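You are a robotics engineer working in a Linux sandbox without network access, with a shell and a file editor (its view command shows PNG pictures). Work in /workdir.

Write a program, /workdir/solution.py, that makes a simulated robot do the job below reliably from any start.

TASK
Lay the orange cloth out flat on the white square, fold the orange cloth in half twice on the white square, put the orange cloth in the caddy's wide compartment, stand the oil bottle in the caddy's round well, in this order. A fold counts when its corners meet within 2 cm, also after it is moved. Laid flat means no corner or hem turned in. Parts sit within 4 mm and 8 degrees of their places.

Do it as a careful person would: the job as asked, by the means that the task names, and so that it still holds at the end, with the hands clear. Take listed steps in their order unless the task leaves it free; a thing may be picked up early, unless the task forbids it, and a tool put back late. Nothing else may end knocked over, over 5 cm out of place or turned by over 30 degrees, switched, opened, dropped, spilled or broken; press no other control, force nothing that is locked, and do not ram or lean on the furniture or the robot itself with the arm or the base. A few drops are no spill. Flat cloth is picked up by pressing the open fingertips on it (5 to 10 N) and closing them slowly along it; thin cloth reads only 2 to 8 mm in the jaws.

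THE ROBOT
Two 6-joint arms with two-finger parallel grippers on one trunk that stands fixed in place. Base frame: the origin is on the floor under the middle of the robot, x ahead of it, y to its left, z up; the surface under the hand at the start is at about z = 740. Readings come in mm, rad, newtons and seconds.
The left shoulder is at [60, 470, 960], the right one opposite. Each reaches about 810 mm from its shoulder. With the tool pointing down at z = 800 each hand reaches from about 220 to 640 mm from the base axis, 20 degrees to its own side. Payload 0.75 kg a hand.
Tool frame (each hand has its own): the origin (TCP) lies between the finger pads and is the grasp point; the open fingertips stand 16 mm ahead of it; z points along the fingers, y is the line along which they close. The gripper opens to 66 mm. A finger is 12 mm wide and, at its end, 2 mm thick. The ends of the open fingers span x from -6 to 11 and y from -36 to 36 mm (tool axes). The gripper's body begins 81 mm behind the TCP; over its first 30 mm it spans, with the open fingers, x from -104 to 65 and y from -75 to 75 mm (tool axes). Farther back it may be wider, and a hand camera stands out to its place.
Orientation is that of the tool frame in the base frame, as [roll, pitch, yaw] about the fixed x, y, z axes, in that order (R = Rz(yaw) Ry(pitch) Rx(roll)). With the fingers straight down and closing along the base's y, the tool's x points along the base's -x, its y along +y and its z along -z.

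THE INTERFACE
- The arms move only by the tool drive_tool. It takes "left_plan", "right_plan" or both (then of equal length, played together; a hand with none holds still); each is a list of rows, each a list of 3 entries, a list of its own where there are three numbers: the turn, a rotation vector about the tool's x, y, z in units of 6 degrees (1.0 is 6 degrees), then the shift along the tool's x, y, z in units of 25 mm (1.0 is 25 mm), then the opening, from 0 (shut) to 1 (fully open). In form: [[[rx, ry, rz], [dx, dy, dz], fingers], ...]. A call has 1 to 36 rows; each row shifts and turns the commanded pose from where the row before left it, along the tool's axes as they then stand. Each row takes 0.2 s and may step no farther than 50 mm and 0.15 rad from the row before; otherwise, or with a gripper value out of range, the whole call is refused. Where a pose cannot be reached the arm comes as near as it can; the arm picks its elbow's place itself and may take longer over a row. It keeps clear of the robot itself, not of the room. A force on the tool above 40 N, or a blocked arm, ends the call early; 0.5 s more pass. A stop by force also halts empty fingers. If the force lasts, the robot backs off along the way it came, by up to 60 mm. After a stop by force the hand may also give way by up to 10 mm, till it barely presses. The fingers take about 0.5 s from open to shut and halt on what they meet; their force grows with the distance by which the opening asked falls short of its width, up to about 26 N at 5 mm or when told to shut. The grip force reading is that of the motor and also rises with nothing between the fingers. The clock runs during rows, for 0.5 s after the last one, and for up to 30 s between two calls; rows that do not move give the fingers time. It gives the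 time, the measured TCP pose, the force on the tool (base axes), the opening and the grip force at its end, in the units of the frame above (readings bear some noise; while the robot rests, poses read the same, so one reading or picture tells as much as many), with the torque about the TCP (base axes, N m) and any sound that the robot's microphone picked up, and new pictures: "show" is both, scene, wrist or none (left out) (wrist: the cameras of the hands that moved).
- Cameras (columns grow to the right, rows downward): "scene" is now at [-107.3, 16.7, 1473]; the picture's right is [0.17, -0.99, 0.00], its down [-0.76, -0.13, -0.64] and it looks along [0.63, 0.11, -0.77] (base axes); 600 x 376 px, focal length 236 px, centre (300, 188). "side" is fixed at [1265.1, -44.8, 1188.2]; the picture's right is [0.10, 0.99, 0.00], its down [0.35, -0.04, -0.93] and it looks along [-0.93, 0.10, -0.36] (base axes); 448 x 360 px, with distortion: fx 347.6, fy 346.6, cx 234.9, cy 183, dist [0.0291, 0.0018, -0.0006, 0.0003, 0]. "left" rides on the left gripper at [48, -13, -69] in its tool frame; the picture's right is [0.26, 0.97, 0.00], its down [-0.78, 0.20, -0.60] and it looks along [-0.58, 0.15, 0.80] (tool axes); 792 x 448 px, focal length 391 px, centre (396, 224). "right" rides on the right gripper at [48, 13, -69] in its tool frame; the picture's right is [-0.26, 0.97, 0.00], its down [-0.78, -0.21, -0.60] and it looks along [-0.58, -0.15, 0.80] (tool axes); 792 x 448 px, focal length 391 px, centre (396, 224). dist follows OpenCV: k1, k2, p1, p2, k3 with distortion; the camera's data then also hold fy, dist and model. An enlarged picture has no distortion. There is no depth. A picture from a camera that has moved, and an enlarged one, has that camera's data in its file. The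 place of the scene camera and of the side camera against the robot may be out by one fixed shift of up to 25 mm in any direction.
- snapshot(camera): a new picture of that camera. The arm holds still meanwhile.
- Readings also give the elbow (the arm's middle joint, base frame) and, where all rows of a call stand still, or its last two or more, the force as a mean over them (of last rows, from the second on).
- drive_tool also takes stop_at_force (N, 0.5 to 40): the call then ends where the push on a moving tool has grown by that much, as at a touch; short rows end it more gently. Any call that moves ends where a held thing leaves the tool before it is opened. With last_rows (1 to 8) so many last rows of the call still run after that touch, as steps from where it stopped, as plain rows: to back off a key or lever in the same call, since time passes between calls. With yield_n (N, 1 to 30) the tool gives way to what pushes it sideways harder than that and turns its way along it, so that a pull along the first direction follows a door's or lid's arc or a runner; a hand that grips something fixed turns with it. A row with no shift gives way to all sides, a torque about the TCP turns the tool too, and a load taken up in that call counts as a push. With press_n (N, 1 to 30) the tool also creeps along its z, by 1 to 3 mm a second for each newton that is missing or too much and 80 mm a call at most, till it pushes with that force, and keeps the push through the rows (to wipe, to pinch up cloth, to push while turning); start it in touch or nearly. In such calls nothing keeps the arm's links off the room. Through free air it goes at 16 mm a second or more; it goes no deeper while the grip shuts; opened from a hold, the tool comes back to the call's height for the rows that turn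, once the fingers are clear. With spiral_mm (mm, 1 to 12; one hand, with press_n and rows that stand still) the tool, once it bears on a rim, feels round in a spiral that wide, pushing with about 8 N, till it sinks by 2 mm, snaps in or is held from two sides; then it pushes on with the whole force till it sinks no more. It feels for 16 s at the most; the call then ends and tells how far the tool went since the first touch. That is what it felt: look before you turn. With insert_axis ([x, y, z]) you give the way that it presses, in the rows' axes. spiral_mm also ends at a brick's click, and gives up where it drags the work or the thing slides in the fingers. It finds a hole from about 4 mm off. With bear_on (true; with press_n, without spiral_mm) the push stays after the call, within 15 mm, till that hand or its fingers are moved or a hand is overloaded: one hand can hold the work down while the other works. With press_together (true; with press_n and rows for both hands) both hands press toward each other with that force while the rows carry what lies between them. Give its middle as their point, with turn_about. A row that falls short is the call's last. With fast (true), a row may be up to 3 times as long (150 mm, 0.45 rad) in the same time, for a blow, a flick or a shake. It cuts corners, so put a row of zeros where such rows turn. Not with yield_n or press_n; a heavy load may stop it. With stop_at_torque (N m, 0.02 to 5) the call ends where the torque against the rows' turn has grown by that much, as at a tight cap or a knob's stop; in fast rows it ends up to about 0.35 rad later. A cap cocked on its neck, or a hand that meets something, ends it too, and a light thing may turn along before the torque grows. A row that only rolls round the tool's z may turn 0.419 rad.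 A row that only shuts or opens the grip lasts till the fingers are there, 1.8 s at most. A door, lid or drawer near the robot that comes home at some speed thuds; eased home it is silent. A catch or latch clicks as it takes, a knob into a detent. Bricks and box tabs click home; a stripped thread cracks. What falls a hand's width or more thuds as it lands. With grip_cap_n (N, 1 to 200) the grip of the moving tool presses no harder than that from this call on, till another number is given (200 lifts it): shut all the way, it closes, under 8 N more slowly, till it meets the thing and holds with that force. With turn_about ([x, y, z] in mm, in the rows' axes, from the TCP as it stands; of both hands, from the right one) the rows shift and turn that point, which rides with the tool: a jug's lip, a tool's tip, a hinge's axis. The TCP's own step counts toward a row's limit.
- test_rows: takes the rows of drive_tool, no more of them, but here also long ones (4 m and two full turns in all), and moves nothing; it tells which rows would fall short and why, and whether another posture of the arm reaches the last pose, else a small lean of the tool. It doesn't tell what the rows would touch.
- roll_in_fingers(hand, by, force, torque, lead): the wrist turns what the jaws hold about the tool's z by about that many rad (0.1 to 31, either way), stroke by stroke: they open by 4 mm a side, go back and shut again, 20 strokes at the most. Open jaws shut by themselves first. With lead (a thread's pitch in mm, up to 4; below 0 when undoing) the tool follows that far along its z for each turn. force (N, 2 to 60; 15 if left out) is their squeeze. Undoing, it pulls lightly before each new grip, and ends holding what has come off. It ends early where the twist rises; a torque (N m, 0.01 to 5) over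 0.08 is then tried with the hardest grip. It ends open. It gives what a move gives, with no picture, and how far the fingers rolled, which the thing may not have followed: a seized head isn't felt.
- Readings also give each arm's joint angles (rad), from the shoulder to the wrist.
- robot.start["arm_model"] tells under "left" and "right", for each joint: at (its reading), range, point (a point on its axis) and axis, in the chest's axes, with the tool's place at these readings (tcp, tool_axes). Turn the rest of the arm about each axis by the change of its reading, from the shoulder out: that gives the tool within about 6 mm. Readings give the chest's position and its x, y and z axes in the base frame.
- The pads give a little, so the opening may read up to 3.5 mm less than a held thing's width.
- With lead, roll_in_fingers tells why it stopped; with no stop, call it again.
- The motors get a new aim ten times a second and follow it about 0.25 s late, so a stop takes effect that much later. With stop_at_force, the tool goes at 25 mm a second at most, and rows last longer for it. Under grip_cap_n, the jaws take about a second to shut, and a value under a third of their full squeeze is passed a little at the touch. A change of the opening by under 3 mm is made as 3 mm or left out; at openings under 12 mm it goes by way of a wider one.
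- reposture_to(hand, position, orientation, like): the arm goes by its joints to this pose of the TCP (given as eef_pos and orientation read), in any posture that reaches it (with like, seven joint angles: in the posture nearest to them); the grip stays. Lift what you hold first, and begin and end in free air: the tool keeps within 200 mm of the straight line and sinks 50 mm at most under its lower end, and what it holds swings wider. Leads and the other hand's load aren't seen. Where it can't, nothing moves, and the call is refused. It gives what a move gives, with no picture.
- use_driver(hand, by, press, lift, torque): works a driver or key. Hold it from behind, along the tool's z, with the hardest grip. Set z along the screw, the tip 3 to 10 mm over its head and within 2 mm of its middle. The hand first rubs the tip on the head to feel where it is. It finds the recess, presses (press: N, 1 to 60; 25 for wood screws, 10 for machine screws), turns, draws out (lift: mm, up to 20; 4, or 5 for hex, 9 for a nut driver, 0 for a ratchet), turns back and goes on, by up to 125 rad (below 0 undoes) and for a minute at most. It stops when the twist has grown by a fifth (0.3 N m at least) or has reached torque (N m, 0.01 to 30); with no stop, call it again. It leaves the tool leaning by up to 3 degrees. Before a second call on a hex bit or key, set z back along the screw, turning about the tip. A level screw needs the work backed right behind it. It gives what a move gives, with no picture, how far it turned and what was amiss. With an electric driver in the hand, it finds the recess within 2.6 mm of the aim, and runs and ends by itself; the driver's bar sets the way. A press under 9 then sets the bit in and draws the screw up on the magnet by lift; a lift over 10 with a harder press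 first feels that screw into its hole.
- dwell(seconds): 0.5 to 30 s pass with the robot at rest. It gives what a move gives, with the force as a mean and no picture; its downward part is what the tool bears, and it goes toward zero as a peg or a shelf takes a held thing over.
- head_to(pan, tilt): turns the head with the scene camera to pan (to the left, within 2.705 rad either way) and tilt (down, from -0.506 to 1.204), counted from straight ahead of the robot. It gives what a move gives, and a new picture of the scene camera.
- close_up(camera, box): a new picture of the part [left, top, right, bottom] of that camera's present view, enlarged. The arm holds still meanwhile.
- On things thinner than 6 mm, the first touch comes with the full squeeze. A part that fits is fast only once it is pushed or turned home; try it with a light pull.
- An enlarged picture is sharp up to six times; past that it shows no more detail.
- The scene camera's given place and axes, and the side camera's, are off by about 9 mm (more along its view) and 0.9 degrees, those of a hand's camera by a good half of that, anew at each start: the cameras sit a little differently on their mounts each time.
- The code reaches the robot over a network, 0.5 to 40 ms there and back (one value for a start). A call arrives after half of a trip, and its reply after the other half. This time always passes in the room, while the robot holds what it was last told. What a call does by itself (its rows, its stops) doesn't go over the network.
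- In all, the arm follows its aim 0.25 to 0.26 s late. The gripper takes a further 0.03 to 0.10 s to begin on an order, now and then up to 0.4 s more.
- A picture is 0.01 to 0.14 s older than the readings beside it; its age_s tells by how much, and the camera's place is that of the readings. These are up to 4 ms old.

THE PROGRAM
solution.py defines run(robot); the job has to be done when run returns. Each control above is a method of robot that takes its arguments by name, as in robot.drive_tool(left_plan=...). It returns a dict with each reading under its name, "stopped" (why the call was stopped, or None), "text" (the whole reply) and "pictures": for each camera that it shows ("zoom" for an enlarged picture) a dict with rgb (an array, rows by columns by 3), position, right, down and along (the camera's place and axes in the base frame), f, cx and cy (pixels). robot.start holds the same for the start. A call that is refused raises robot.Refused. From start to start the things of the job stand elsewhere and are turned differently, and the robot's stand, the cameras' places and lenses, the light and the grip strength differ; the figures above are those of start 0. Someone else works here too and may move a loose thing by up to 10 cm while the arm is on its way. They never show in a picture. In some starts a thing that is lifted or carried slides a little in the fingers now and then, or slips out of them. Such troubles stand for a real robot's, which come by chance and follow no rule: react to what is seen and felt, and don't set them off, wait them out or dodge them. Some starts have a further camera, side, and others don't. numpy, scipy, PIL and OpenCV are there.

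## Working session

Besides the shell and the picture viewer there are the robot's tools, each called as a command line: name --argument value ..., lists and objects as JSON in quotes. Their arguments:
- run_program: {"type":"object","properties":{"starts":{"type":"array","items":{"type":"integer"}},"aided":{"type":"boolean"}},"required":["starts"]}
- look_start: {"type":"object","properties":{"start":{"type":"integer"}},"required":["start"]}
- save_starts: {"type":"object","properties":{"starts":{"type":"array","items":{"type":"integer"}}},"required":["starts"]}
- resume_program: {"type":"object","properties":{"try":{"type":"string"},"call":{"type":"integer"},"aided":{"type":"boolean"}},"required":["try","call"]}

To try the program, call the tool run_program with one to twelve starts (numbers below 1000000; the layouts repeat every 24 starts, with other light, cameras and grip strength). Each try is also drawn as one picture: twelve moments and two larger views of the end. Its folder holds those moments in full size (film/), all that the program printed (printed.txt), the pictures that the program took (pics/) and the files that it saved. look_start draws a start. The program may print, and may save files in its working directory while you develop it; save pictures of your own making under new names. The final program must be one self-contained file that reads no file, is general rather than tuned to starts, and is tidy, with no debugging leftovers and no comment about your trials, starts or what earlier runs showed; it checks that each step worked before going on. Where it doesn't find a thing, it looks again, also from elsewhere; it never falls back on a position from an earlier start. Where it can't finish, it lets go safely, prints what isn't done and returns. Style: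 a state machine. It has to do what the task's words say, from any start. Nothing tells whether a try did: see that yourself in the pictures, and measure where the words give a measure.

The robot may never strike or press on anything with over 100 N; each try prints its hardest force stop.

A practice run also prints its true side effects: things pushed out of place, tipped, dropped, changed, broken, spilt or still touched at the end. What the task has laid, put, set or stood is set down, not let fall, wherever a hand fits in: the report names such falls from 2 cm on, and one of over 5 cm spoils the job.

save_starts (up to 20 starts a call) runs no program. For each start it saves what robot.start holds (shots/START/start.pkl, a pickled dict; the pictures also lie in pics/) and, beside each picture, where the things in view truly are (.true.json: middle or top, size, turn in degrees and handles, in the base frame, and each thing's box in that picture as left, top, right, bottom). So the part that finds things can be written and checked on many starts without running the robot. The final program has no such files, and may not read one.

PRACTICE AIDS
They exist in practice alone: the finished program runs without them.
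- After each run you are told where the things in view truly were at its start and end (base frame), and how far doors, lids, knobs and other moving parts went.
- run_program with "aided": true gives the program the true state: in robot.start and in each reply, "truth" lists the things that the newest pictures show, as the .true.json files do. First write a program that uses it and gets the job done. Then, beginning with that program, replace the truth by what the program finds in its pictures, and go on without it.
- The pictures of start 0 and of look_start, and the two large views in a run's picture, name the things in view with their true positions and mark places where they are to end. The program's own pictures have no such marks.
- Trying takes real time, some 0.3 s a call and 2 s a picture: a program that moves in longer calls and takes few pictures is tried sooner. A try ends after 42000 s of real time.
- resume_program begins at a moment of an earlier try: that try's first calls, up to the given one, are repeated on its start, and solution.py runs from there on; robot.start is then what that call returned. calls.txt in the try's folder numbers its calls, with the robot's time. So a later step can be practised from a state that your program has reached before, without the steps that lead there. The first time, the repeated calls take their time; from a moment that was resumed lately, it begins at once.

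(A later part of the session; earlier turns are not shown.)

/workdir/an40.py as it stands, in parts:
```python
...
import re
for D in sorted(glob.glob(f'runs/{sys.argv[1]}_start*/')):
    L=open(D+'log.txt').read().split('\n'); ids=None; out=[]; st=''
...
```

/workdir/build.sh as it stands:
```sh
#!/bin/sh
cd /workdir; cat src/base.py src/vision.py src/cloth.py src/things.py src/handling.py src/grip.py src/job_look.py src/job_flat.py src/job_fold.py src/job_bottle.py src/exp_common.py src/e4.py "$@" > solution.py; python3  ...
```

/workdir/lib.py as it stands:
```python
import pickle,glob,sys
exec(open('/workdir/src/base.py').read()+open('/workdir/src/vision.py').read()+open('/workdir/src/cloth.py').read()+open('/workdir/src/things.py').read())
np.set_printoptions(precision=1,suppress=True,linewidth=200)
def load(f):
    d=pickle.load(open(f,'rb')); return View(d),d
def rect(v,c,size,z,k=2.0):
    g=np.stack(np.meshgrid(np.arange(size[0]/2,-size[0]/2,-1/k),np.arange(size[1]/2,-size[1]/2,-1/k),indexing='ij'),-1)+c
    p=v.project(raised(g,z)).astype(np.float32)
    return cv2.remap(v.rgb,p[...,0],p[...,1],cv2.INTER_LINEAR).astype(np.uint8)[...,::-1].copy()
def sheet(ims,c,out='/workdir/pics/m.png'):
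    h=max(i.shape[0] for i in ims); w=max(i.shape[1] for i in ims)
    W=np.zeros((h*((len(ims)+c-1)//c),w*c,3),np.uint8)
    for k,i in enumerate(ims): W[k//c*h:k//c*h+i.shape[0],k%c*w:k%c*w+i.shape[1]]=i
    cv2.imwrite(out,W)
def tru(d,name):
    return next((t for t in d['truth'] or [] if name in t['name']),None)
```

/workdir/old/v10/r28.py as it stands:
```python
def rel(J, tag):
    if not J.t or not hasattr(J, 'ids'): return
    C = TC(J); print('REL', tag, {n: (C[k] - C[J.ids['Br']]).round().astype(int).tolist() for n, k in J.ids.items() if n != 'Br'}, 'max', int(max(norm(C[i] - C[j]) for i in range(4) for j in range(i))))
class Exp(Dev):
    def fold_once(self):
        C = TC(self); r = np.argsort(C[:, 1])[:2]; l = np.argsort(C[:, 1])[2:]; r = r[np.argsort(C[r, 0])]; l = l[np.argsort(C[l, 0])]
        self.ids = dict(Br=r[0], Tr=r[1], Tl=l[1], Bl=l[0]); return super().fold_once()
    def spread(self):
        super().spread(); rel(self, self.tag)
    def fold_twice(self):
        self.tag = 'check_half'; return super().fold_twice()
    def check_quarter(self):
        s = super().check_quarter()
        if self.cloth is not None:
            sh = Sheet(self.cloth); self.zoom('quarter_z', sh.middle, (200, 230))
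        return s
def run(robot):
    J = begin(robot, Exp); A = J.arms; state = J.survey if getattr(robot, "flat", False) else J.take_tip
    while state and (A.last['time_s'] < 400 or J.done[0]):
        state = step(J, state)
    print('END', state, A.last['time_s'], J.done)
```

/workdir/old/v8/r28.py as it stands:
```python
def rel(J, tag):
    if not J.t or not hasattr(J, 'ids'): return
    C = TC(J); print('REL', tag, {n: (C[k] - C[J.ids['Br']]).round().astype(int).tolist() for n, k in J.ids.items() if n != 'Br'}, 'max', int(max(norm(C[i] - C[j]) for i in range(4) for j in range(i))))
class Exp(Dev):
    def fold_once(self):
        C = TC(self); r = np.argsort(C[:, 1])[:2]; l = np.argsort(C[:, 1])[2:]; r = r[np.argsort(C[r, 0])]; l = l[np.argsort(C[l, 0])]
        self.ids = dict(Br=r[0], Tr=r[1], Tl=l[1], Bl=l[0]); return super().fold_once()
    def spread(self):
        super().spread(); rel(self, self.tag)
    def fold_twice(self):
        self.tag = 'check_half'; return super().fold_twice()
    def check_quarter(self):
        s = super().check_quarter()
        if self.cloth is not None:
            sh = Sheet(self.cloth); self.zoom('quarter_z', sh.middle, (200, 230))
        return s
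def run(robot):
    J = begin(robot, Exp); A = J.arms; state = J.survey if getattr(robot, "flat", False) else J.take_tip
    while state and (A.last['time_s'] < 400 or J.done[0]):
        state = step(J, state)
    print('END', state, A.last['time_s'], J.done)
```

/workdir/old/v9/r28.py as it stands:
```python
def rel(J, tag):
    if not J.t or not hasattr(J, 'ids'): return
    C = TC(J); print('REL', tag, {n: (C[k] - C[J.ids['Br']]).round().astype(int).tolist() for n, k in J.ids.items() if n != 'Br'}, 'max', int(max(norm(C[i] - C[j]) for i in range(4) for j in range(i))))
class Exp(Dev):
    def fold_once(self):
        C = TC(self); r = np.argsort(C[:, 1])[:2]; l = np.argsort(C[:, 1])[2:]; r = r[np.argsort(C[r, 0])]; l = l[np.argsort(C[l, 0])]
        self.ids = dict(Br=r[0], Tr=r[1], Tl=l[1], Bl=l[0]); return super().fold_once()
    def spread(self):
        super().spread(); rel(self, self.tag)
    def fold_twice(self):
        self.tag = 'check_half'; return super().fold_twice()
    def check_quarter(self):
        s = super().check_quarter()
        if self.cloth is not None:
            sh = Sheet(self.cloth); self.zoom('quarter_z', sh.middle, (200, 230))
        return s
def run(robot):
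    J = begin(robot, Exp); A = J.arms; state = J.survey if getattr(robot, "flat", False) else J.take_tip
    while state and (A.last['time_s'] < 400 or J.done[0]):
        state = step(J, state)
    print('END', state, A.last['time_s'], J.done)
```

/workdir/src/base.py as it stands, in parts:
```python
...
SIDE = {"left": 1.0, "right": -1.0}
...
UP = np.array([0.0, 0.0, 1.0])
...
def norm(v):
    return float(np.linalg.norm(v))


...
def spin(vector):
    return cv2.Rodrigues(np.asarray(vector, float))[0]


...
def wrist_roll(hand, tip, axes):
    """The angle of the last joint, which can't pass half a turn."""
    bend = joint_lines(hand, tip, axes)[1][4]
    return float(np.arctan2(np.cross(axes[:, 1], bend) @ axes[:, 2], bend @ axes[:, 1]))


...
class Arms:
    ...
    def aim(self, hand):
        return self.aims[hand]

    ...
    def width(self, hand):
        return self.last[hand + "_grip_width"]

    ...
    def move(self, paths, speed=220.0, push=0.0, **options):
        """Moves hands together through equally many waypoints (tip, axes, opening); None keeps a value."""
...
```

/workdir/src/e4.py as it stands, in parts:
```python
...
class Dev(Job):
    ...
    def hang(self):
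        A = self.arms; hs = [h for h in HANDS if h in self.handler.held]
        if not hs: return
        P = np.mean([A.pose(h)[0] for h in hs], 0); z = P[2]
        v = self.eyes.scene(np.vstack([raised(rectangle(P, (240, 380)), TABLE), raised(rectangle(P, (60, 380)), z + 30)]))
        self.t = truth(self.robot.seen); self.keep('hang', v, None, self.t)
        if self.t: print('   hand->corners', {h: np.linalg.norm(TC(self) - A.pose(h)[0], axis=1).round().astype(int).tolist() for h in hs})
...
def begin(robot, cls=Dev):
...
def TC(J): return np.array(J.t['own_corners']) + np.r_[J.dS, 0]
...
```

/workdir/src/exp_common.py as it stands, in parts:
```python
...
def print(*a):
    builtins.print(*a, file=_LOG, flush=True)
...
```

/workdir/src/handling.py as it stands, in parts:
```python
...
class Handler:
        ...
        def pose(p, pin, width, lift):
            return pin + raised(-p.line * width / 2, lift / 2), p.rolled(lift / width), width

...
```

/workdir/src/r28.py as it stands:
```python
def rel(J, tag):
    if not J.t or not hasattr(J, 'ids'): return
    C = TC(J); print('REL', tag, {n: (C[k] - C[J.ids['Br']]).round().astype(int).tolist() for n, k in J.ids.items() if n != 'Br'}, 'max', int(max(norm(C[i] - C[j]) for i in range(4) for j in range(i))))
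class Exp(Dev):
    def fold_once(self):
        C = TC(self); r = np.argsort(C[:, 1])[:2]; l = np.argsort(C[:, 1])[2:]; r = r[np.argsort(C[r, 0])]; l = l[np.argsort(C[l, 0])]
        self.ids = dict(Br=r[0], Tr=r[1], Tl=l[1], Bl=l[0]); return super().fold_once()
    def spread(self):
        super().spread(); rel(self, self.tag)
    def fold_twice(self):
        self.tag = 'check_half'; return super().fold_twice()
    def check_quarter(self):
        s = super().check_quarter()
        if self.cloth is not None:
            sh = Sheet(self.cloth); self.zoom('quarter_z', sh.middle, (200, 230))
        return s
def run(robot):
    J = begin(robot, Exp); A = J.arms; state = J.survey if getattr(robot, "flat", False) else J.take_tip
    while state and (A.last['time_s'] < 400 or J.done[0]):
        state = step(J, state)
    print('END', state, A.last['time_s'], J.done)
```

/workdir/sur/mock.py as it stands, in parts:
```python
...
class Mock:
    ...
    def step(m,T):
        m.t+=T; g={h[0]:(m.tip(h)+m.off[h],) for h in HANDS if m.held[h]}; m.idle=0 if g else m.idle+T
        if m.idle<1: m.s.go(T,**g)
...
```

```bash
cd /workdir; cat > an59.py <<'P'
# an59.py RUNS: fan effect against orientation; success by several measures
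from lib import *
import re, itertools
rows=[]
for run in sys.argv[1:]:
  for D in sorted(glob.glob(f'runs/{run}_start*/')):
    T=open(D+'log.txt').read(); L=T.split('\n')
    R=[(l.split()[1],eval(re.search(r'\{.*\}',l).group(0))) for l in L if l.startswith('REL')]
    g=lambda *ks:[r[1] for r in R if r[0] in ks]
    h,q,s=g('check_half'),g('check_fanned','check_quarter'),g('check_stowed')
    if not h or not q: continue
    for l in L:
        m=re.match(r'LOOK \d+ (\w+) (?:area ([\d.]+)|None) (\[\[.*\]\])',l)
        if m: C=np.array(eval(m.group(3)))
        if l.startswith('## fold_once'): break
    r=np.argsort(C[:,1])[:2]; k=np.argsort(C[:,1])[2:]; r=r[np.argsort(C[r,0])]; k=k[np.argsort(C[k,0])]; ids=[r[0],r[1],k[1],k[0]]
    S=eval(re.search(r"'square': (\[.*?\])",T).group(1))
    def meas(d):
        P=np.array([[0,0,0],d['Tr'],d['Tl'],d['Bl']],float); al=list(itertools.combinations(range(4),2)); ad=[(0,1),(1,2),(2,3),(3,0)]
        return [int(max(norm((P[i]-P[j])[:n]) for i,j in ps)) for ps,n in ((al,3),(al,2),(ad,3),(ad,2))]
    f=np.array(q[0]['Tl'])-q[0]['Bl']; st=np.array(h[0]['Tl'])-h[0]['Bl']
    top=[float(re.search(r', ([\d.]+)\) real',l).group(1)) for l in L if re.match(r'LOOK \d+ check_(quarter|fanned)',l)][0]
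    m=np.maximum(meas(g('check_quarter')[0]),meas(s[0]) if s else 0)
    rows.append((''.join('abcd'[i] for i in ids),run,D[14:-1],int(round(S[0],-1)),'strip',st.tolist(),'effect',(f[0]-st[0]),(f[1]+st[1]),'top',top,'Bl',q[0]['Bl'],m.tolist()))
for r in sorted(rows): print(*r)
M=np.array([r[-1] for r in rows]); print(len(M),(M<=20).sum(0))
P
python3 an59.py 045 050 056 057
```

```text
abcd 045 42 600 strip [4, 6, 5] effect -13 -15 top 762.0 Bl [6, 2, 10] [24, 24, 24, 24]
abcd 056 25 490 strip [-15, 12, 14] effect 5 -9 top 759.0 Bl [-5, 6, 16] [42, 37, 42, 37]
abcd 056 36 600 strip [4, 2, 3] effect -9 -28 top 762.0 Bl [-2, 22, 4] [30, 30, 30, 30]
abcd 057 25 490 strip [9, 1, 11] effect -4 -11 top 759.0 Bl [-4, 3, 9] [12, 9, 12, 9]
adcb 045 28 450 strip [1, 5, 8] effect -4 -12 top 760.0 Bl [31, 32, -2] [50, 50, 50, 50]
adcb 045 37 550 strip [9, 1, 2] effect -7 -12 top 763.0 Bl [-1, 3, 15] [17, 13, 17, 13]
adcb 050 38 500 strip [12, 1, 2] effect -16 -12 top 762.0 Bl [-2, 14, 3] [17, 16, 17, 16]
adcb 057 24 450 strip [6, 4, 4] effect -12 -16 top 761.0 Bl [0, 7, 5] [17, 17, 17, 17]
adcb 057 28 450 strip [4, 4, 2] effect -9 -8 top 763.0 Bl [-3, 1, 5] [14, 14, 14, 14]
adcb 057 37 550 strip [3, 3, 8] effect -7 -10 top 762.0 Bl [1, 3, 8] [14, 13, 14, 13]
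badc 045 40 550 strip [5, -2, 1] effect -7 -3 top 759.0 Bl [0, -8, 4] [10, 10, 10, 10]
badc 050 36 600 strip [-5, -7, 5] effect -6 -5 top 759.0 Bl [-8, -14, 14] [24, 23, 24, 23]
badc 056 34 600 strip [-1, -6, 16] effect -9 7 top 758.0 Bl [7, -11, 15] [24, 24, 24, 24]
badc 057 27 500 strip [6, 1, 2] effect -7 -3 top 753.0 Bl [2, 1, 6] [9, 7, 9, 7]
bcda 045 41 500 strip [5, -9, 8] effect -2 -5 top 758.0 Bl [3, 0, 15] [22, 20, 20, 20]
bcda 050 31 440 strip [5, -3, 0] effect -8 2 top 767.0 Bl [5, 4, 8] [14, 14, 14, 14]
bcda 050 35 500 strip [6, 5, 3] effect -5 -5 top 762.0 Bl [1, -1, 10] [13, 13, 13, 13]
bcda 056 28 450 strip [4, -12, 19] effect -7 -5 top 764.0 Bl [2, 7, 23] [24, 19, 24, 19]
bcda 057 34 600 strip [3, -5, 0] effect -2 -7 top 755.0 Bl [-10, 4, 12] [17, 13, 15, 12]
bcda 057 36 600 strip [2, 2, 1] effect -7 -5 top 759.0 Bl [3, 6, 9] [13, 8, 13, 8]
bcda 057 45 400 strip [3, -4, 14] effect -5 -8 top 761.0 Bl [25, 10, 18] [31, 26, 31, 26]
cbad 045 25 490 strip [6, 2, -1] effect -9 -8 top 761.0 Bl [2, 3, 12] [17, 16, 17, 16]
cbad 045 27 500 strip [6, 4, 0] effect -6 -7 top 759.0 Bl [9, 9, 6] [21, 21, 20, 20]
cbad 050 30 500 strip [7, 10, 2] effect -7 -7 top 764.0 Bl [-11, 13, 14] [26, 18, 26, 17]
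cbad 050 44 550 strip [6, -4, 2] effect -7 -10 top 760.0 Bl [1, 3, 13] [13, 8, 13, 6]
cbad 056 27 500 strip [13, 2, 16] effect -18 -16 top 764.0 Bl [-2, 10, 3] [18, 18, 18, 18]
cbad 056 37 550 strip [8, 7, -4] effect -17 -14 top 764.0 Bl [-4, 20, 10] [29, 28, 29, 28]
cbad 057 26 550 strip [3, 1, 0] effect -11 -14 top 764.0 Bl [-3, 9, 9] [16, 14, 15, 14]
cdab 045 47 590 strip [3, 0, 2] effect -12 -14 top 759.0 Bl [12, 9, 5] [26, 26, 26, 26]
cdab 050 34 600 strip [3, -4, 9] effect -9 -15 top 762.0 Bl [-6, -13, 8] [26, 26, 23, 23]
cdab 050 39 400 strip [3, -5, 13] effect -8 -5 top 761.0 Bl [-6, 3, 16] [20, 15, 20, 13]
cdab 050 46 500 strip [10, 0, 5] effect -7 -14 top 760.0 Bl [-4, 12, 10] [16, 14, 16, 14]
cdab 056 24 450 strip [29, 19, 2] effect -10 0 top 776.0 Bl [-34, 74, 22] [84, 81, 84, 81]
dabc 045 24 450 strip [12, -5, 3] effect -6 -4 top 759.0 Bl [-13, -13, 13] [22, 18, 22, 18]
dabc 045 32 400 strip [-7, -10, 18] effect 7 -9 top 760.0 Bl [14, -17, 9] [23, 22, 23, 22]
dabc 050 29 490 strip [6, -3, 0] effect -9 -5 top 762.0 Bl [2, 7, 13] [14, 10, 14, 8]
dabc 056 45 400 strip [2, -6, 4] effect -6 -4 top 760.0 Bl [4, -6, 3] [9, 7, 9, 7]
dabc 057 32 400 strip [3, -11, -2] effect -6 -9 top 758.0 Bl [-1, -2, 10] [11, 5, 11, 4]
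dcba 045 26 550 strip [6, -1, 6] effect -7 -4 top 755.0 Bl [6, 8, 7] [17, 17, 17, 16]
dcba 045 43 500 strip [0, 0, 4] effect -8 -6 top 756.0 Bl [15, 8, 9] [26, 24, 26, 24]
dcba 056 26 550 strip [-1, -3, 14] effect -6 -5 top 759.0 Bl [-4, 0, 12] [52, 49, 52, 49]
dcba 056 33 550 strip [3, -2, 0] effect -8 -6 top 769.0 Bl [-3, 9, 23] [25, 16, 25, 16]
dcba 056 47 590 strip [-1, -4, 8] effect -5 -5 top 757.0 Bl [0, 3, 7] [9, 7, 9, 7]
dcba 057 47 590 strip [-2, -9, 15] effect -2 -9 top 758.0 Bl [0, 6, 6] [23, 22, 20, 19]
44 [23 28 26 30]
```

```bash
cd /workdir
cat > an60.py <<'P'
# an60.py RUN [n]: hang + result of the n-th corner lay
from lib import *
import re
ims=[]; n=int(sys.argv[2]) if len(sys.argv)>2 else 1
for D in sorted(glob.glob(f'runs/{sys.argv[1]}_start*/')):
    L=open(D+'log.txt').read().split('\n'); k=0; got=[]
    for l in L:
        if l.startswith('## lay_'): k+=1
        m=re.match(r'LOOK (\d+) (\w+)',l)
        if m and k==n and len(got)<2: got.append(D+'a%02d_%s.jpg'%(int(m.group(1)),m.group(2)))
    for f in got:
        i=cv2.imread(f); q=min(300/i.shape[1],260/i.shape[0])*1.0
        h,w=i.shape[:2]; c=int(min(w,h*1.15)); i=i[:,(w-c)//2:(w+c)//2]; i=cv2.resize(i,(300,260),interpolation=cv2.INTER_AREA); cv2.putText(i,D[14:-1],(2,14),0,.5,(255,0,0),2); ims.append(i)
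sheet(ims,6)
P
python3 an60.py 057
```

```text
(no output)
```

View /workdir/pics/m.png

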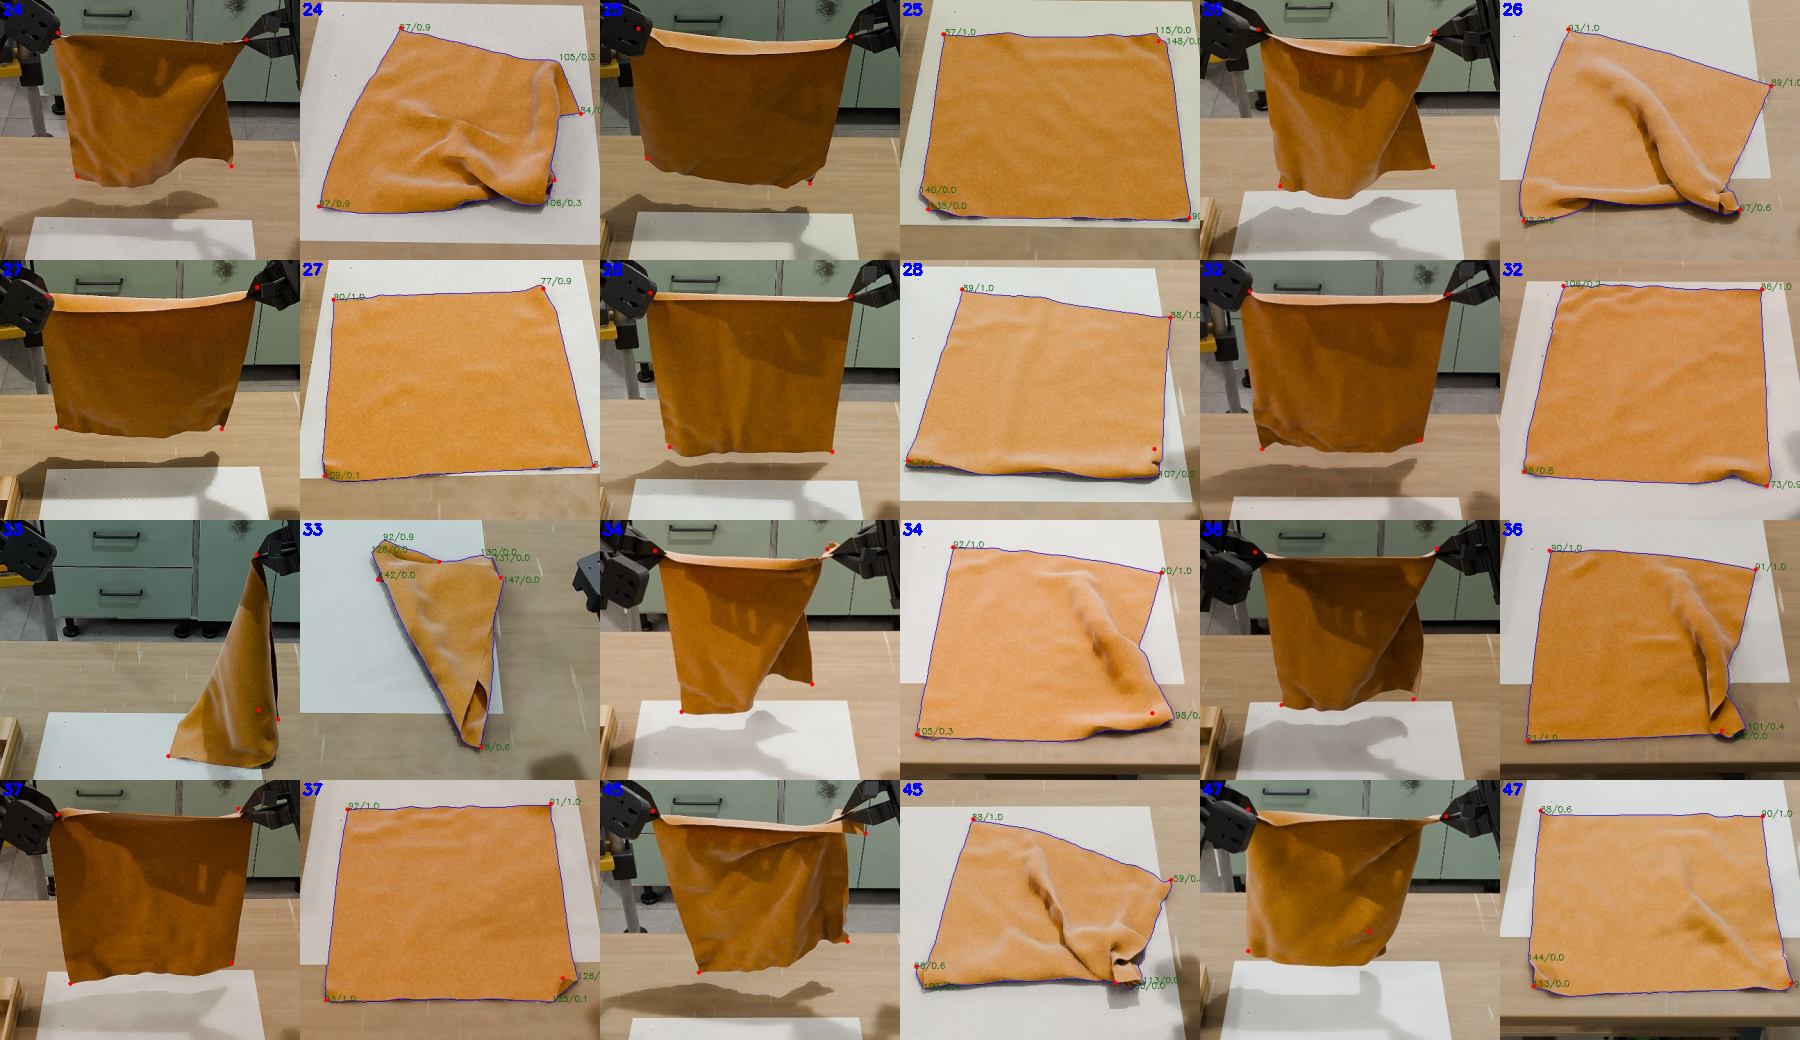

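```bash
cd /workdir; cat > an61.py <<'P'
# an61.py RUNS: first lay result against tail side / apex layer
from lib import *
import re
rows=[]
for run in sys.argv[1:]:
  for D in sorted(glob.glob(f'runs/{run}_start*/')):
    L=open(D+'log.txt').read().split('\n'); st=''; rec=None; C=None
    for l in L:
        if l.startswith('##'): st=l.split()[1]
        m=re.match(r'LOOK (\d+) (\w+) (?:area ([\d.]+)|None) (\[\[.*\]\]) \(([\d.]+)',l)
        if m:
            C=np.array(eval(m.group(4))); f=D+'v%02d_%s.pkl'%(int(m.group(1)),m.group(2))
            if rec and 'held' in rec and m.group(2)=='survey': rec['res']=float(m.group(5)); rows.append(rec); rec=None
        if 'PINCH' in l and st=='take_tip':
            p=eval(l.split('PINCH')[1])[0]; tipd=p[3]
        if 'PINCH' in l and st=='take_tail':
            p=eval(l.split('PINCH')[1])[0]; v=pickle.load(open(f,'rb')); an=v['hands']['right'][0][:2]; Cs=C[:,:2]+v['dS']
            a=np.linalg.norm(Cs-an,axis=1).argmin(); t=Cs[(a+2)%4]; u=(t-an)/norm(t-an); d=np.array(p[1])-an
            rec=dict(name=run+'-'+D[14:-1],side=int(u[0]*d[1]-u[1]*d[0]),a=a,nb=[int(u[0]*(Cs[k]-an)[1]-u[1]*(Cs[k]-an)[0]) for k in ((a+1)%4,(a+3)%4)])
        if 'PINCH' in l and st=='take_apex' and rec:
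            p=eval(l.split('PINCH')[1])[0]; v=pickle.load(open(f,'rb')); Cs=C[:,:2]+v['dS']; k=np.linalg.norm(Cs-p[1],axis=1).argmin(); rec['apex']=(k-rec['a'])%4; rec['z']=(int(C[k,2]-741),int(C[(k+2)%4,2]-741)); rec['w']=v['hands']['right'][2]
            ax=v['hands']['right'][1]; rec['yaw']=round(float(np.arctan2(ax[1,1],ax[0,1])-np.pi/2),2)
        if 'hand->corners' in l and st.startswith('lay_') and rec:
            h=eval(l.split('corners')[1]); rec['held']=(min(h['left']),min(h['right'])); rec['way']=st[4]
for r in sorted(rows,key=lambda r:(r['way'],np.sign(r['side']),r['res'])):
    if max(r['held'])<45: print(r['name'],r['way'],'side',r['side'],'nb',r['nb'],'apex',r['apex'],'z',r['z'],'w',r['w'],'yaw',r['yaw'],r['held'],r['res'])
P
python3 an61.py 044 045 050 056 057
```

```text
056-26 a side -46 nb [19, -20] apex 3 z (26, 0) w 2.6 yaw 0.21 (9, 6) 0.65
056-24 a side -21 nb [-60, -31] apex 1 z (0, 0) w 2.0 yaw -0.21 (10, 22) 0.84
056-47 a side -52 nb [-124, -187] apex 3 z (10, 0) w 1.8 yaw -0.08 (19, 6) 0.94
056-37 a side -49 nb [-34, -86] apex 1 z (0, 1) w 1.6 yaw -0.1 (6, 2) 0.97
056-32 a side 56 nb [0, 81] apex 3 z (15, 9) w 1.6 yaw -0.02 (40, 7) 0.45
056-26 a side 46 nb [75, 25] apex 3 z (3, 0) w 1.7 yaw 0.06 (24, 23) 0.67
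056-34 a side 28 nb [76, 25] apex 3 z (1, 0) w 1.8 yaw -0.0 (24, 14) 0.79
056-28 a side 49 nb [48, 31] apex 1 z (0, 3) w 1.7 yaw -0.05 (7, 4) 0.81
056-27 a side 62 nb [210, 74] apex 3 z (10, 3) w 0.8 yaw 0.09 (4, 11) 0.87
056-25 a side 49 nb [-48, 145] apex 3 z (17, 9) w 1.8 yaw -0.03 (27, 17) 0.97
056-32 a side 2 nb [46, 74] apex 1 z (3, 9) w 1.1 yaw 0.24 (5, 1) 0.97
056-33 a side 12 nb [-24, 134] apex 3 z (6, 0) w 2.2 yaw 0.17 (8, 1) 0.97
056-36 a side 51 nb [206, 104] apex 1 z (5, 8) w 2.1 yaw 0.06 (7, 4) 0.99
056-45 a side 1 nb [-171, 27] apex 3 z (3, 0) w 2.2 yaw -0.11 (8, 8) 0.99
044-29 o side -45 nb [90, -9] apex 3 z (9, 2) w 1.6 yaw 0.22 (15, 17) 0.76
044-44 o side -38 nb [-9, -107] apex 3 z (8, 0) w 1.9 yaw -0.02 (19, 14) 0.82
044-45 o side -43 nb [-46, -173] apex 1 z (0, 0) w 1.9 yaw -0.08 (12, 33) 0.82
044-31 o side -34 nb [50, -110] apex 3 z (11, 1) w 1.8 yaw -0.13 (7, 23) 0.93
044-30 o side -56 nb [-42, 9] apex 3 z (0, 0) w 1.8 yaw 0.05 (4, 8) 0.98
044-34 o side 28 nb [58, 47] apex 1 z (0, 3) w 2.4 yaw -0.01 (9, 8) 0.78
044-36 o side 45 nb [-91, -133] apex 3 z (1, 3) w 2.2 yaw 0.0 (11, 19) 0.85
044-33 o side 50 nb [4, -50] apex 3 z (4, 5) w 1.1 yaw -0.08 (11, 2) 0.91
044-29 o side 46 nb [65, -13] apex 3 z (0, 6) w 2.0 yaw -0.07 (27, 7) 0.95
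044-35 o side 30 nb [-110, -182] apex 3 z (0, 7) w 1.9 yaw -0.29 (22, 13) 0.96
044-39 o side 26 nb [68, 78] apex 1 z (0, 5) w 2.0 yaw 0.11 (24, 1) 0.99
044-46 o side 47 nb [186, 168] apex 1 z (0, 13) w 2.3 yaw 0.21 (14, 4) 0.99
044-38 o side 19 nb [-28, 80] apex 1 z (0, 0) w 1.9 yaw -0.02 (8, 1) 1.0
057-24 t side -4 nb [-214, -56] apex 1 z (0, 4) w 1.4 yaw -0.22 (7, 4) 0.72
057-26 t side -40 nb [13, -113] apex 3 z (20, 0) w 2.6 yaw 0.07 (24, 5) 0.74
045-47 t side -47 nb [4, -34] apex 3 z (7, 2) w 2.0 yaw 0.1 (8, 23) 0.77
057-33 t side -19 nb [-56, -22] apex 3 z (12, 0) w 2.5 yaw -0.06 (24, 14) 0.79
050-30 t side -22 nb [-108, -22] apex 1 z (1, 0) w 1.9 yaw -0.18 (7, 15) 0.81
057-28 t side -17 nb [-51, 73] apex 3 z (1, 0) w 2.2 yaw 0.1 (6, 1) 0.87
050-29 t side -49 nb [99, 197] apex 3 z (0, 3) w 2.7 yaw 0.4 (5, 15) 0.89
045-26 t side -39 nb [78, -37] apex 1 z (0, 0) w 1.7 yaw 0.02 (4, 18) 0.9
045-41 t side -25 nb [99, 54] apex 1 z (0, 2) w 2.1 yaw 0.26 (7, 16) 0.95
057-32 t side -24 nb [-10, 31] apex 3 z (0, 0) w 2.4 yaw 0.02 (5, 1) 0.96
057-47 t side -32 nb [-43, -76] apex 3 z (14, 0) w 1.8 yaw 0.02 (17, 9) 0.96
050-36 t side -17 nb [-34, -75] apex 1 z (0, 1) w 1.0 yaw -0.07 (1, 43) 0.97
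050-39 t side -40 nb [110, -48] apex 1 z (0, 1) w 2.3 yaw 0.06 (5, 3) 0.97
057-27 t side -4 nb [25, -49] apex 1 z (0, 0) w 1.6 yaw 0.07 (10, 12) 0.98
045-25 t side -34 nb [18, 84] apex 3 z (12, 2) w 2.2 yaw 0.2 (17, 4) 0.99
050-46 t side -35 nb [-35, 20] apex 3 z (0, 0) w 1.6 yaw 0.06 (5, 9) 0.99
050-34 t side 0 nb [-44, 62] apex 1 z (0, 3) w 1.8 yaw 0.05 (10, 28) 0.91
057-33 t side 29 nb [25, 11] apex 1 z (0, 23) w 2.0 yaw -0.08 (11, 5) 0.49
045-37 t side 49 nb [-1, 0] apex 3 z (7, 0) w 1.9 yaw -0.12 (8, 3) 0.57
045-40 t side 54 nb [175, 60] apex 3 z (2, 0) w 1.5 yaw -0.06 (12, 18) 0.61
045-42 t side 38 nb [-18, -34] apex 1 z (0, 13) w 2.0 yaw 0.13 (21, 23) 0.62
057-45 t side 43 nb [-50, 35] apex 1 z (6, 19) w 1.9 yaw -0.14 (11, 40) 0.62
045-28 t side 49 nb [34, 47] apex 1 z (0, 0) w 2.6 yaw -0.01 (10, 6) 0.7
050-45 t side 5 nb [12, 61] apex 1 z (8, 18) w 2.6 yaw -0.15 (13, 5) 0.77
045-32 t side 44 nb [10, 65] apex 1 z (0, 2) w 1.6 yaw -0.12 (4, 1) 0.81
045-43 t side 56 nb [46, 30] apex 3 z (0, 0) w 2.0 yaw -0.16 (7, 15) 0.83
057-36 t side 50 nb [207, 69] apex 3 z (9, 7) w 1.5 yaw 0.07 (19, 5) 0.85
045-24 t side 37 nb [123, 210] apex 3 z (2, 6) w 1.6 yaw 0.31 (7, 5) 0.87
050-44 t side 49 nb [199, 78] apex 3 z (7, 1) w 1.5 yaw -0.01 (10, 16) 0.87
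057-34 t side 47 nb [202, 92] apex 3 z (8, 0) w 2.2 yaw 0.1 (17, 8) 0.9
050-31 t side 31 nb [-71, 9] apex 1 z (3, 17) w 2.0 yaw -0.24 (4, 39) 0.92
050-33 t side 38 nb [84, -48] apex 1 z (0, 2) w 2.2 yaw -0.13 (11, 6) 0.92
050-35 t side 37 nb [-37, -75] apex 3 z (10, 5) w 1.8 yaw -0.12 (10, 4) 0.98
057-25 t side 51 nb [-55, 74] apex 3 z (7, 0) w 1.4 yaw -0.11 (15, 8) 0.98
057-37 t side 24 nb [-116, 36] apex 3 z (1, 0) w 2.2 yaw -0.22 (9, 9) 0.99
045-37 t side 36 nb [128, -19] apex 1 z (13, 2) w 1.9 yaw -0.06 (19, 17) 1.0
050-38 t side 26 nb [91, 106] apex 1 z (1, 0) w 1.4 yaw 0.18 (6, 20) 1.0
```

```bash
cd /workdir; cat src/base.py
```

```text
"""Lay a cloth flat, fold it twice, put it in a caddy and stand a bottle in the caddy's well.

Lengths are in mm and angles in rad, in the base frame. A pose is (tip, axes): the point between
the fingertips and the tool's axes as columns.
"""
import collections
import copy
import itertools
import re

import cv2
import numpy as np
from scipy import ndimage, optimize
from scipy.spatial.transform import Rotation

HANDS = ("left", "right")
SIDE = {"left": 1.0, "right": -1.0}
OTHER = {"left": "right", "right": "left"}
SHOULDER = {hand: np.array([60.0, 470.0 * SIDE[hand], 960.0]) for hand in HANDS}
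UPPER_ARM, FOREARM, WRIST_TO_TIP, TCP_TO_TIP = 305.9, 300.0, 216.0, 16.0
WRIST_REACH, TIP_REACH = 586.0, 772.0
LOWEST_ELBOW = (302.0, 47.0)
FRICTION = np.array([1.5, 3.3, 5.9, 3.2, 2.8, 3.1]) / 1000
LOADED_FRICTION = np.array([0.0, 9.7, 0.0, 0.0, 0.0, 0.0]) / 1000
SAG = np.array([0.0, 20.2, 12.9, 0.0, 0.0, 0.0]) / 1000
COMPLIANCE = np.array([0.0, 2.2, 3.0, 0.0, 12.0, 0.0]) / 1e6  # rad per N mm
REVERSAL = np.array([1.0, 3.0, 3.0, 3.0, 3.0, 3.0]) / 1000
FULL_OPEN = 66.0
FINGER_CORNERS = np.array([[8.3, -33.8, 0.0], [8.3, 33.8, 0.0]])
STAND_FRONT, STAND_TOP = 208.0, 833.0
UP = np.array([0.0, 0.0, 1.0])

TABLE = 740.0
TABLE_FRONT, TABLE_RIGHT = 300.0, 550.0  # from the middle of the white square
SQUARE = 380.0
CLOTH = 300.0
CADDY_TOP, CADDY_FLOOR = TABLE + 40.0, TABLE + 6.0
COMPARTMENT = np.array([196.0, 190.0])
WELL, WELL_TO_COMPARTMENT = 41.5, 126.5
BOTTLE, BOTTLE_HEIGHT, CAP, CAP_HEIGHT = 40.0, 114.0, 23.5, 16.0


# ---------------------------------------------------------------- geometry

def norm(v):
    return float(np.linalg.norm(v))


def unit(v):
    return np.asarray(v, float) / (norm(v) + 1e-12)


def heading(angle):
    return np.array([np.cos(angle), np.sin(angle)])


def bearing(v):
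    return float(np.arctan2(v[1], v[0]))


def wrapped(angle, period=2 * np.pi):
    return (angle + period / 2) % period - period / 2


def cross2(a, b):
    return a[..., 0] * b[..., 1] - a[..., 1] * b[..., 0]


def turned(points, angle):
    c, s = np.cos(angle), np.sin(angle)
    return np.asarray(points, float) @ np.array([[c, s], [-s, c]])


def raised(points, z):
    points = np.asarray(points, float)[..., :2]
    return np.concatenate([points, np.full_like(points[..., :1], z)], -1)


def rectangle(middle, size, yaw=0.0):
    return middle[:2] + turned(np.array([[-0.5, -0.5], [0.5, -0.5], [0.5, 0.5], [-0.5, 0.5]]) * size, yaw)


def spin(vector):
    return cv2.Rodrigues(np.asarray(vector, float))[0]


def attitude(yaw=0.0, tilt=0.0):
    """Tool axes with the fingers down, leaning by tilt toward the heading yaw; the jaws close level."""
    return spin(UP * yaw) @ spin([0.0, -tilt, 0.0]) @ np.diag([-1.0, 1.0, -1.0])


# ---------------------------------------------------------------- the arms

def radial(hand, point):
    return bearing(np.asarray(point)[:2] - SHOULDER[hand][:2])


def extension(hand, tip, axes):
    """How far the arm is stretched; low poses count for more, since the elbow stays above the shoulder."""
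    wrist = tip - WRIST_TO_TIP * axes[:, 2] - SHOULDER[hand]
    from_elbow = np.hypot(max(norm(wrist[:2]) - LOWEST_ELBOW[0], 0.0), min(wrist[2] - LOWEST_ELBOW[1], 0.0))
    return max(norm(wrist), WRIST_REACH + from_elbow - (FOREARM - 8.0))


def joint_lines(hand, tip, axes):
    """A point on each joint's axis, and the axis, with the elbow up."""
    shoulder, wrist = SHOULDER[hand], tip - WRIST_TO_TIP * axes[:, 2]
    along, length = unit(wrist - shoulder), norm(wrist - shoulder)
    across = unit(np.cross(UP, along))
    foot = (UPPER_ARM ** 2 - FOREARM ** 2 + length ** 2) / (2 * length)
    elbow = shoulder + foot * along + np.sqrt(max(UPPER_ARM ** 2 - foot ** 2, 0.0)) * np.cross(along, across)
    forearm = unit(wrist - elbow)
    return ([shoulder, shoulder, elbow, wrist, wrist, wrist],
            [UP, across, across, forearm, unit(np.cross(forearm, axes[:, 2])), axes[:, 2]])


def wrist_bend(hand, tip, axes):
    """How far the tool is bent from the forearm's line, below zero if upward; at zero the wrist locks."""
    _, lines = joint_lines(hand, tip, axes)
    normal = np.cross(lines[3], axes[:, 2])
    return float(np.sign(normal @ lines[1]) * np.arctan2(norm(normal), lines[3] @ axes[:, 2]))


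def wrist_roll(hand, tip, axes):
    """The angle of the last joint, which can't pass half a turn."""
    bend = joint_lines(hand, tip, axes)[1][4]
    return float(np.arctan2(np.cross(axes[:, 1], bend) @ axes[:, 2], bend @ axes[:, 1]))


def swing_and_twist(hand, before, after):
    """The swing of the tool's z and the twist about it from one pose to another, the way round that the wrist can go."""
    normal = np.cross(before[1][:, 2], after[1][:, 2])
    swing = unit(normal) * np.arctan2(norm(normal), before[1][:, 2] @ after[1][:, 2])
    swung = spin(swing) @ before[1]
    twist = bearing(swung.T @ after[1][:, 0])
    roll = wrist_roll(hand, *before)
    roll += wrapped(wrist_roll(hand, after[0], swung) - roll) - twist
    return swing, twist + 2 * np.pi * np.round(roll / (2 * np.pi))


def displaced(lines, offsets, tip, axes):
    """The pose after each joint has turned by its offset."""
    for point, axis, angle in list(zip(*lines, offsets))[::-1]:
        turn = spin(axis * angle)
        tip, axes = point + turn @ (tip - point), turn @ axes
    return tip, axes


def within_reach(hand, tip, axes):
    """The axes, leant away from the shoulder or toward it just as far as the arm needs."""
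    across = raised(heading(radial(hand, tip) + np.pi / 2), 0.0)
    for _ in range(180):
        if extension(hand, tip, axes) <= WRIST_REACH:
            break
        axes = spin(-0.01 * across) @ axes
    for _ in range(90):
        back = spin(0.01 * across) @ axes
        if wrist_bend(hand, tip, axes) >= 0.3 or extension(hand, tip, back) > WRIST_REACH:
            break
        axes = back
    return axes


def lean_from(partner, place, yaw):
    """The tilt that keeps a hand's body clear of the other hand."""
    if partner is None:
        return 0.0
    toward = partner[:2] - place[:2]
    return float(heading(yaw) @ unit(toward) * np.interp(norm(toward), [220.0, 310.0], [0.45, 0.0]))


def level_attitude(hand, tip, yaw, partner=None):
    """The most upright (yaw, tilt) with level jaws, as near to yaw as the arm reaches; or None."""
    outward = radial(hand, tip)
    wanted = wrapped(yaw - outward, np.pi)
    for share in np.linspace(1.0, 0.0, 11):
        swing = wanted * share
        for tilt in np.arange(max(0.0, lean_from(partner, tip, outward + swing)), 0.81, 0.02):
            if extension(hand, tip, attitude(outward + swing, tilt)) <= WRIST_REACH - 3:
                if abs(np.sin(swing)) * np.sin(tilt) < 0.3:
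                    return outward + swing, tilt
                break
    return None


def joint_turns(lines, before, after):
    """How far each joint turns on a short way between two poses."""
    effect = np.array([np.append(np.cross(axis, after[0] - point), 200 * axis) for point, axis in zip(*lines)]).T
    change = np.append(after[0] - before[0], 200 * Rotation.from_matrix(after[1] @ before[1].T).as_rotvec())
    return np.linalg.solve(effect.T @ effect + 25 * np.eye(6), effect.T @ change)


def levers(lines, place):
    """For each joint, the lever of a downward force at this place."""
    return np.array([axis @ np.cross(place - point, -UP) for point, axis in zip(*lines)])


def joint_lag(lines, tip, axes, trend, push):
    """How far each joint rests from its command: by weight, by friction against its trend (-1 to 1) and by a push down."""
    load = levers(lines, tip - 120 * axes[:, 2]) / 500
    return SAG * load - trend * (FRICTION + LOADED_FRICTION * load) - push * COMPLIANCE * levers(lines, tip)


class Arms:
    """Drives both hands to true poses, allowing for the joints' offsets, sag and friction."""

    def __init__(self, robot):
        self.robot = robot
        self.last = robot.start
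        self.offsets = {hand: np.zeros(6) for hand in HANDS}
        self.trend = {hand: np.zeros(6) for hand in HANDS}
        self.opening = {hand: self.width(hand) if self.width(hand) > 12 else 0.0 for hand in HANDS}
        self.sent, self.aims, self.unsure = {}, {}, set()
        for hand in HANDS:
            self.take_over(hand)

    def take_over(self, hand):
        """Rows are relative to the robot's own command; this makes that command known, as after a stop."""
        tip, axes = self.pose(hand)
        self.trend[hand] = np.zeros(6)
        for retreat in (0.0, 20.0):
            self.aims[hand] = tip + retreat * unit(SHOULDER[hand] - tip), axes
            self.sent[hand] = sent_tip, sent_axes = self.command(hand, self.aims[hand], self.trend[hand], 0.0)
            try:
                self.last = self.robot.reposture_to(
                    hand=hand, position=(sent_tip - TCP_TO_TIP * sent_axes[:, 2]).tolist(),
                    orientation=Rotation.from_matrix(sent_axes).as_euler("xyz").tolist(), like=self.last[hand + "_joint angles"])
                self.unsure.discard(hand)
                return
            except self.robot.Refused:
                continue
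        self.sent[hand], self.aims[hand] = self.reading(hand), self.pose(hand)
        self.unsure.add(hand)

    def command(self, hand, pose, trend, push):
        """What the robot has to be told for the tool to come to rest in this true pose."""
        lines = joint_lines(hand, *pose)
        return displaced(lines, -self.offsets[hand] - joint_lag(lines, *pose, trend, push), *pose)

    def reading(self, hand):
        axes = Rotation.from_euler("xyz", self.last[hand + "_orientation"]).as_matrix()
        return np.array(self.last[hand + "_eef_pos"]) + TCP_TO_TIP * axes[:, 2], axes

    def pose(self, hand):
        reading = self.reading(hand)
        return displaced(joint_lines(hand, *reading), self.offsets[hand], *reading)

    def aim(self, hand):
        return self.aims[hand]

    def miss(self, hand):
        return self.pose(hand)[0] - self.aims[hand][0]

    def width(self, hand):
        return self.last[hand + "_grip_width"]

    def rows(self, hand, track):
        """The rows for a track, the command and trend that they end with, and whether they fell behind."""
        rows, behind = [], False
        (tip, axes), before, trend = self.sent[hand], self.aims[hand], self.trend[hand]
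        for *wanted, opening, push in track:
            lines = joint_lines(hand, *wanted)
            trend = np.clip(trend + joint_turns(lines, before, wanted) / REVERSAL, -1, 1)
            if push:
                trend[1:3] = np.sign(levers(lines, wanted[0])[1:3])
            new_tip, new_axes = self.command(hand, wanted, trend, push)
            shift = axes.T @ (new_tip - TCP_TO_TIP * new_axes[:, 2] - tip + TCP_TO_TIP * axes[:, 2])
            turn = Rotation.from_matrix(axes.T @ new_axes).as_rotvec()
            behind = norm(shift) > 50.0 or norm(turn) > 0.152
            shift = shift * min(1.0, 49.5 / (norm(shift) + 1e-9)) * (norm(shift) > 0.02)
            turn = turn * min(1.0, 0.148 / (norm(turn) + 1e-9)) * (norm(turn) > 1e-4)
            rows.append([(np.degrees(turn) / 6).tolist(), (shift / 25).tolist(),
                         float(np.clip(opening / FULL_OPEN, 0, 1))])
            new_axes = axes @ spin(turn)
            tip, axes = tip + axes @ shift + TCP_TO_TIP * (new_axes[:, 2] - axes[:, 2]), new_axes
            before = wanted
        return rows, (tip, axes), trend, behind

    def play(self, tracks, through_slips=True, **options):
        """Plays a (tip, axes, opening, downward push) for each row and hand. False if something cut it short.

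        Thin cloth that settles in the jaws reads like a slip, so the caller checks whether it is really gone.
        """
        count = len(next(iter(tracks.values())))
        first, spare = 0, 3
        while first < count:
            plans = {hand: self.rows(hand, track[first:first + 36]) for hand, track in tracks.items()}
            if spare and count - first < 36 and any(plan[3] for plan in plans.values()):
                tracks = {hand: track + track[-1:] for hand, track in tracks.items()}
                count, spare = count + 1, spare - 1
                continue
            self.last = self.robot.drive_tool(**{hand + "_plan": plans[hand][0] for hand in plans}, **options)
            stopped = self.last["stopped"] or ""
            cut = bool(stopped) or "out of reach" in self.last["text"]
            for hand, (rows, end, trend, _) in plans.items():
                self.sent[hand], self.trend[hand], self.opening[hand] = end, trend, rows[-1][2] * FULL_OPEN
                self.aims[hand] = tracks[hand][first + len(rows) - 1][:2]
            for hand in HANDS if cut else ():
                self.take_over(hand)
            slip = re.search(r"row (\d+).*left the tool", stopped)
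            if cut and not (slip and through_slips):
                return False
            first += int(slip.group(1)) if slip else 36
        return True

    def move(self, paths, speed=220.0, push=0.0, **options):
        """Moves hands together through equally many waypoints (tip, axes, opening); None keeps a value."""
        now = {hand: (*self.aim(hand), self.opening[hand]) for hand in paths}
        tracks = {hand: [] for hand in paths}
        for points in zip(*paths.values()):
            goals, turns, count = {}, {}, 1.0
            for hand, point in zip(paths, points):
                tip, axes, opening = (old if new is None else new
                                      for old, new in zip(now[hand], (*point, None, None)))
                tip = tip - unit(tip - SHOULDER[hand]) * max(0.0, norm(tip - SHOULDER[hand]) - TIP_REACH)
                goals[hand] = (tip, within_reach(hand, tip, axes), opening)
                turns[hand] = swing_and_twist(hand, now[hand][:2], goals[hand][:2])
                count = max(count, norm(tip - now[hand][0]) / (0.2 * speed), norm(np.append(*turns[hand])) / 0.135)
            for share in np.linspace(0, 1, int(np.ceil(count - 1e-6)) + 1)[1:]:
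                for hand in paths:
                    tip = now[hand][0] + share * (goals[hand][0] - now[hand][0])
                    swing, twist = turns[hand]
                    axes = within_reach(hand, tip, spin(share * swing) @ now[hand][1] @ spin(share * twist * UP))
                    opening = goals[hand][2]
                    if opening > 12:
                        opening = max(12.0, now[hand][2] + share * (opening - now[hand][2]))
                    tracks[hand].append((tip, axes, opening, push))
            now = goals
        return self.play(tracks, **options)

    def rest(self, hands, rows=1, **options):
        return self.play({hand: [(*self.aim(hand), self.opening[hand], 0.0)] * rows for hand in hands}, **options)
```

```bash
cd /workdir; cat > src/r41.py <<'P'
class Exp3(Exp):
    def lay_open(self, start, end):
        A, H = self.arms, self.handler; put = H.put_down
        def scan(paths, *a, **k):
            tip, axes = A.aim('right'); widths = {}
            for tw in (0, -1.2, 1.05, 2.1, np.pi, 3.9, np.pi):
                A.move({'right': [(tip, spin(tw * UP) @ axes)]})
                self.hang(); C = TC(self); low = C[np.argsort(C[:, 2])[:2]]; low = low[np.argsort(low[:, 1])]
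                widths[tw] = norm(low[0] - low[1])
                print('TWIST %.2f width %d' % (tw, widths[tw]), 'low right', (low[0] - A.pose('right')[0]).round(), 'low left', (low[1] - A.pose('left')[0]).round(), 'w', A.width('right'), 'roll %.2f' % wrist_roll('right', *A.aim('right')))
            if widths[np.pi] > widths[0]:
                paths['right'] = [(p, ax @ spin(np.pi * UP)) for p, ax in paths['right']]; print('TWIST kept')
            else:
                A.move({'right': [(tip, spin(1.5 * UP) @ axes), (tip, axes)]})
            return put(paths, *a, **k)
        H.put_down = scan
        s = super().lay_open(start, end); H.put_down = put
        return s
def run(robot):
    J = begin(robot, Exp3); A = J.arms; state = J.take_tip
    while state and A.last['time_s'] < 140 and not J.spent['lay']:
        state = step(J, state)
    if J.spent['lay']: step(J, J.survey)
    print('END', A.last['time_s'])
P
./build.sh src/r28.py src/r41.py; timeout 500 python3 sur/mock.py 1 2>&1 | tail -15 | cut -c1-200
```

```text
MOCK out of reach right [ 709. -109. 1060.]
MOCK out of reach right [ 710. -113. 1062.]
MOCK out of reach right [ 726. -104. 1056.]
MOCK out of reach right [ 697. -115. 1057.]
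done 1 79.8000000000005 30
```

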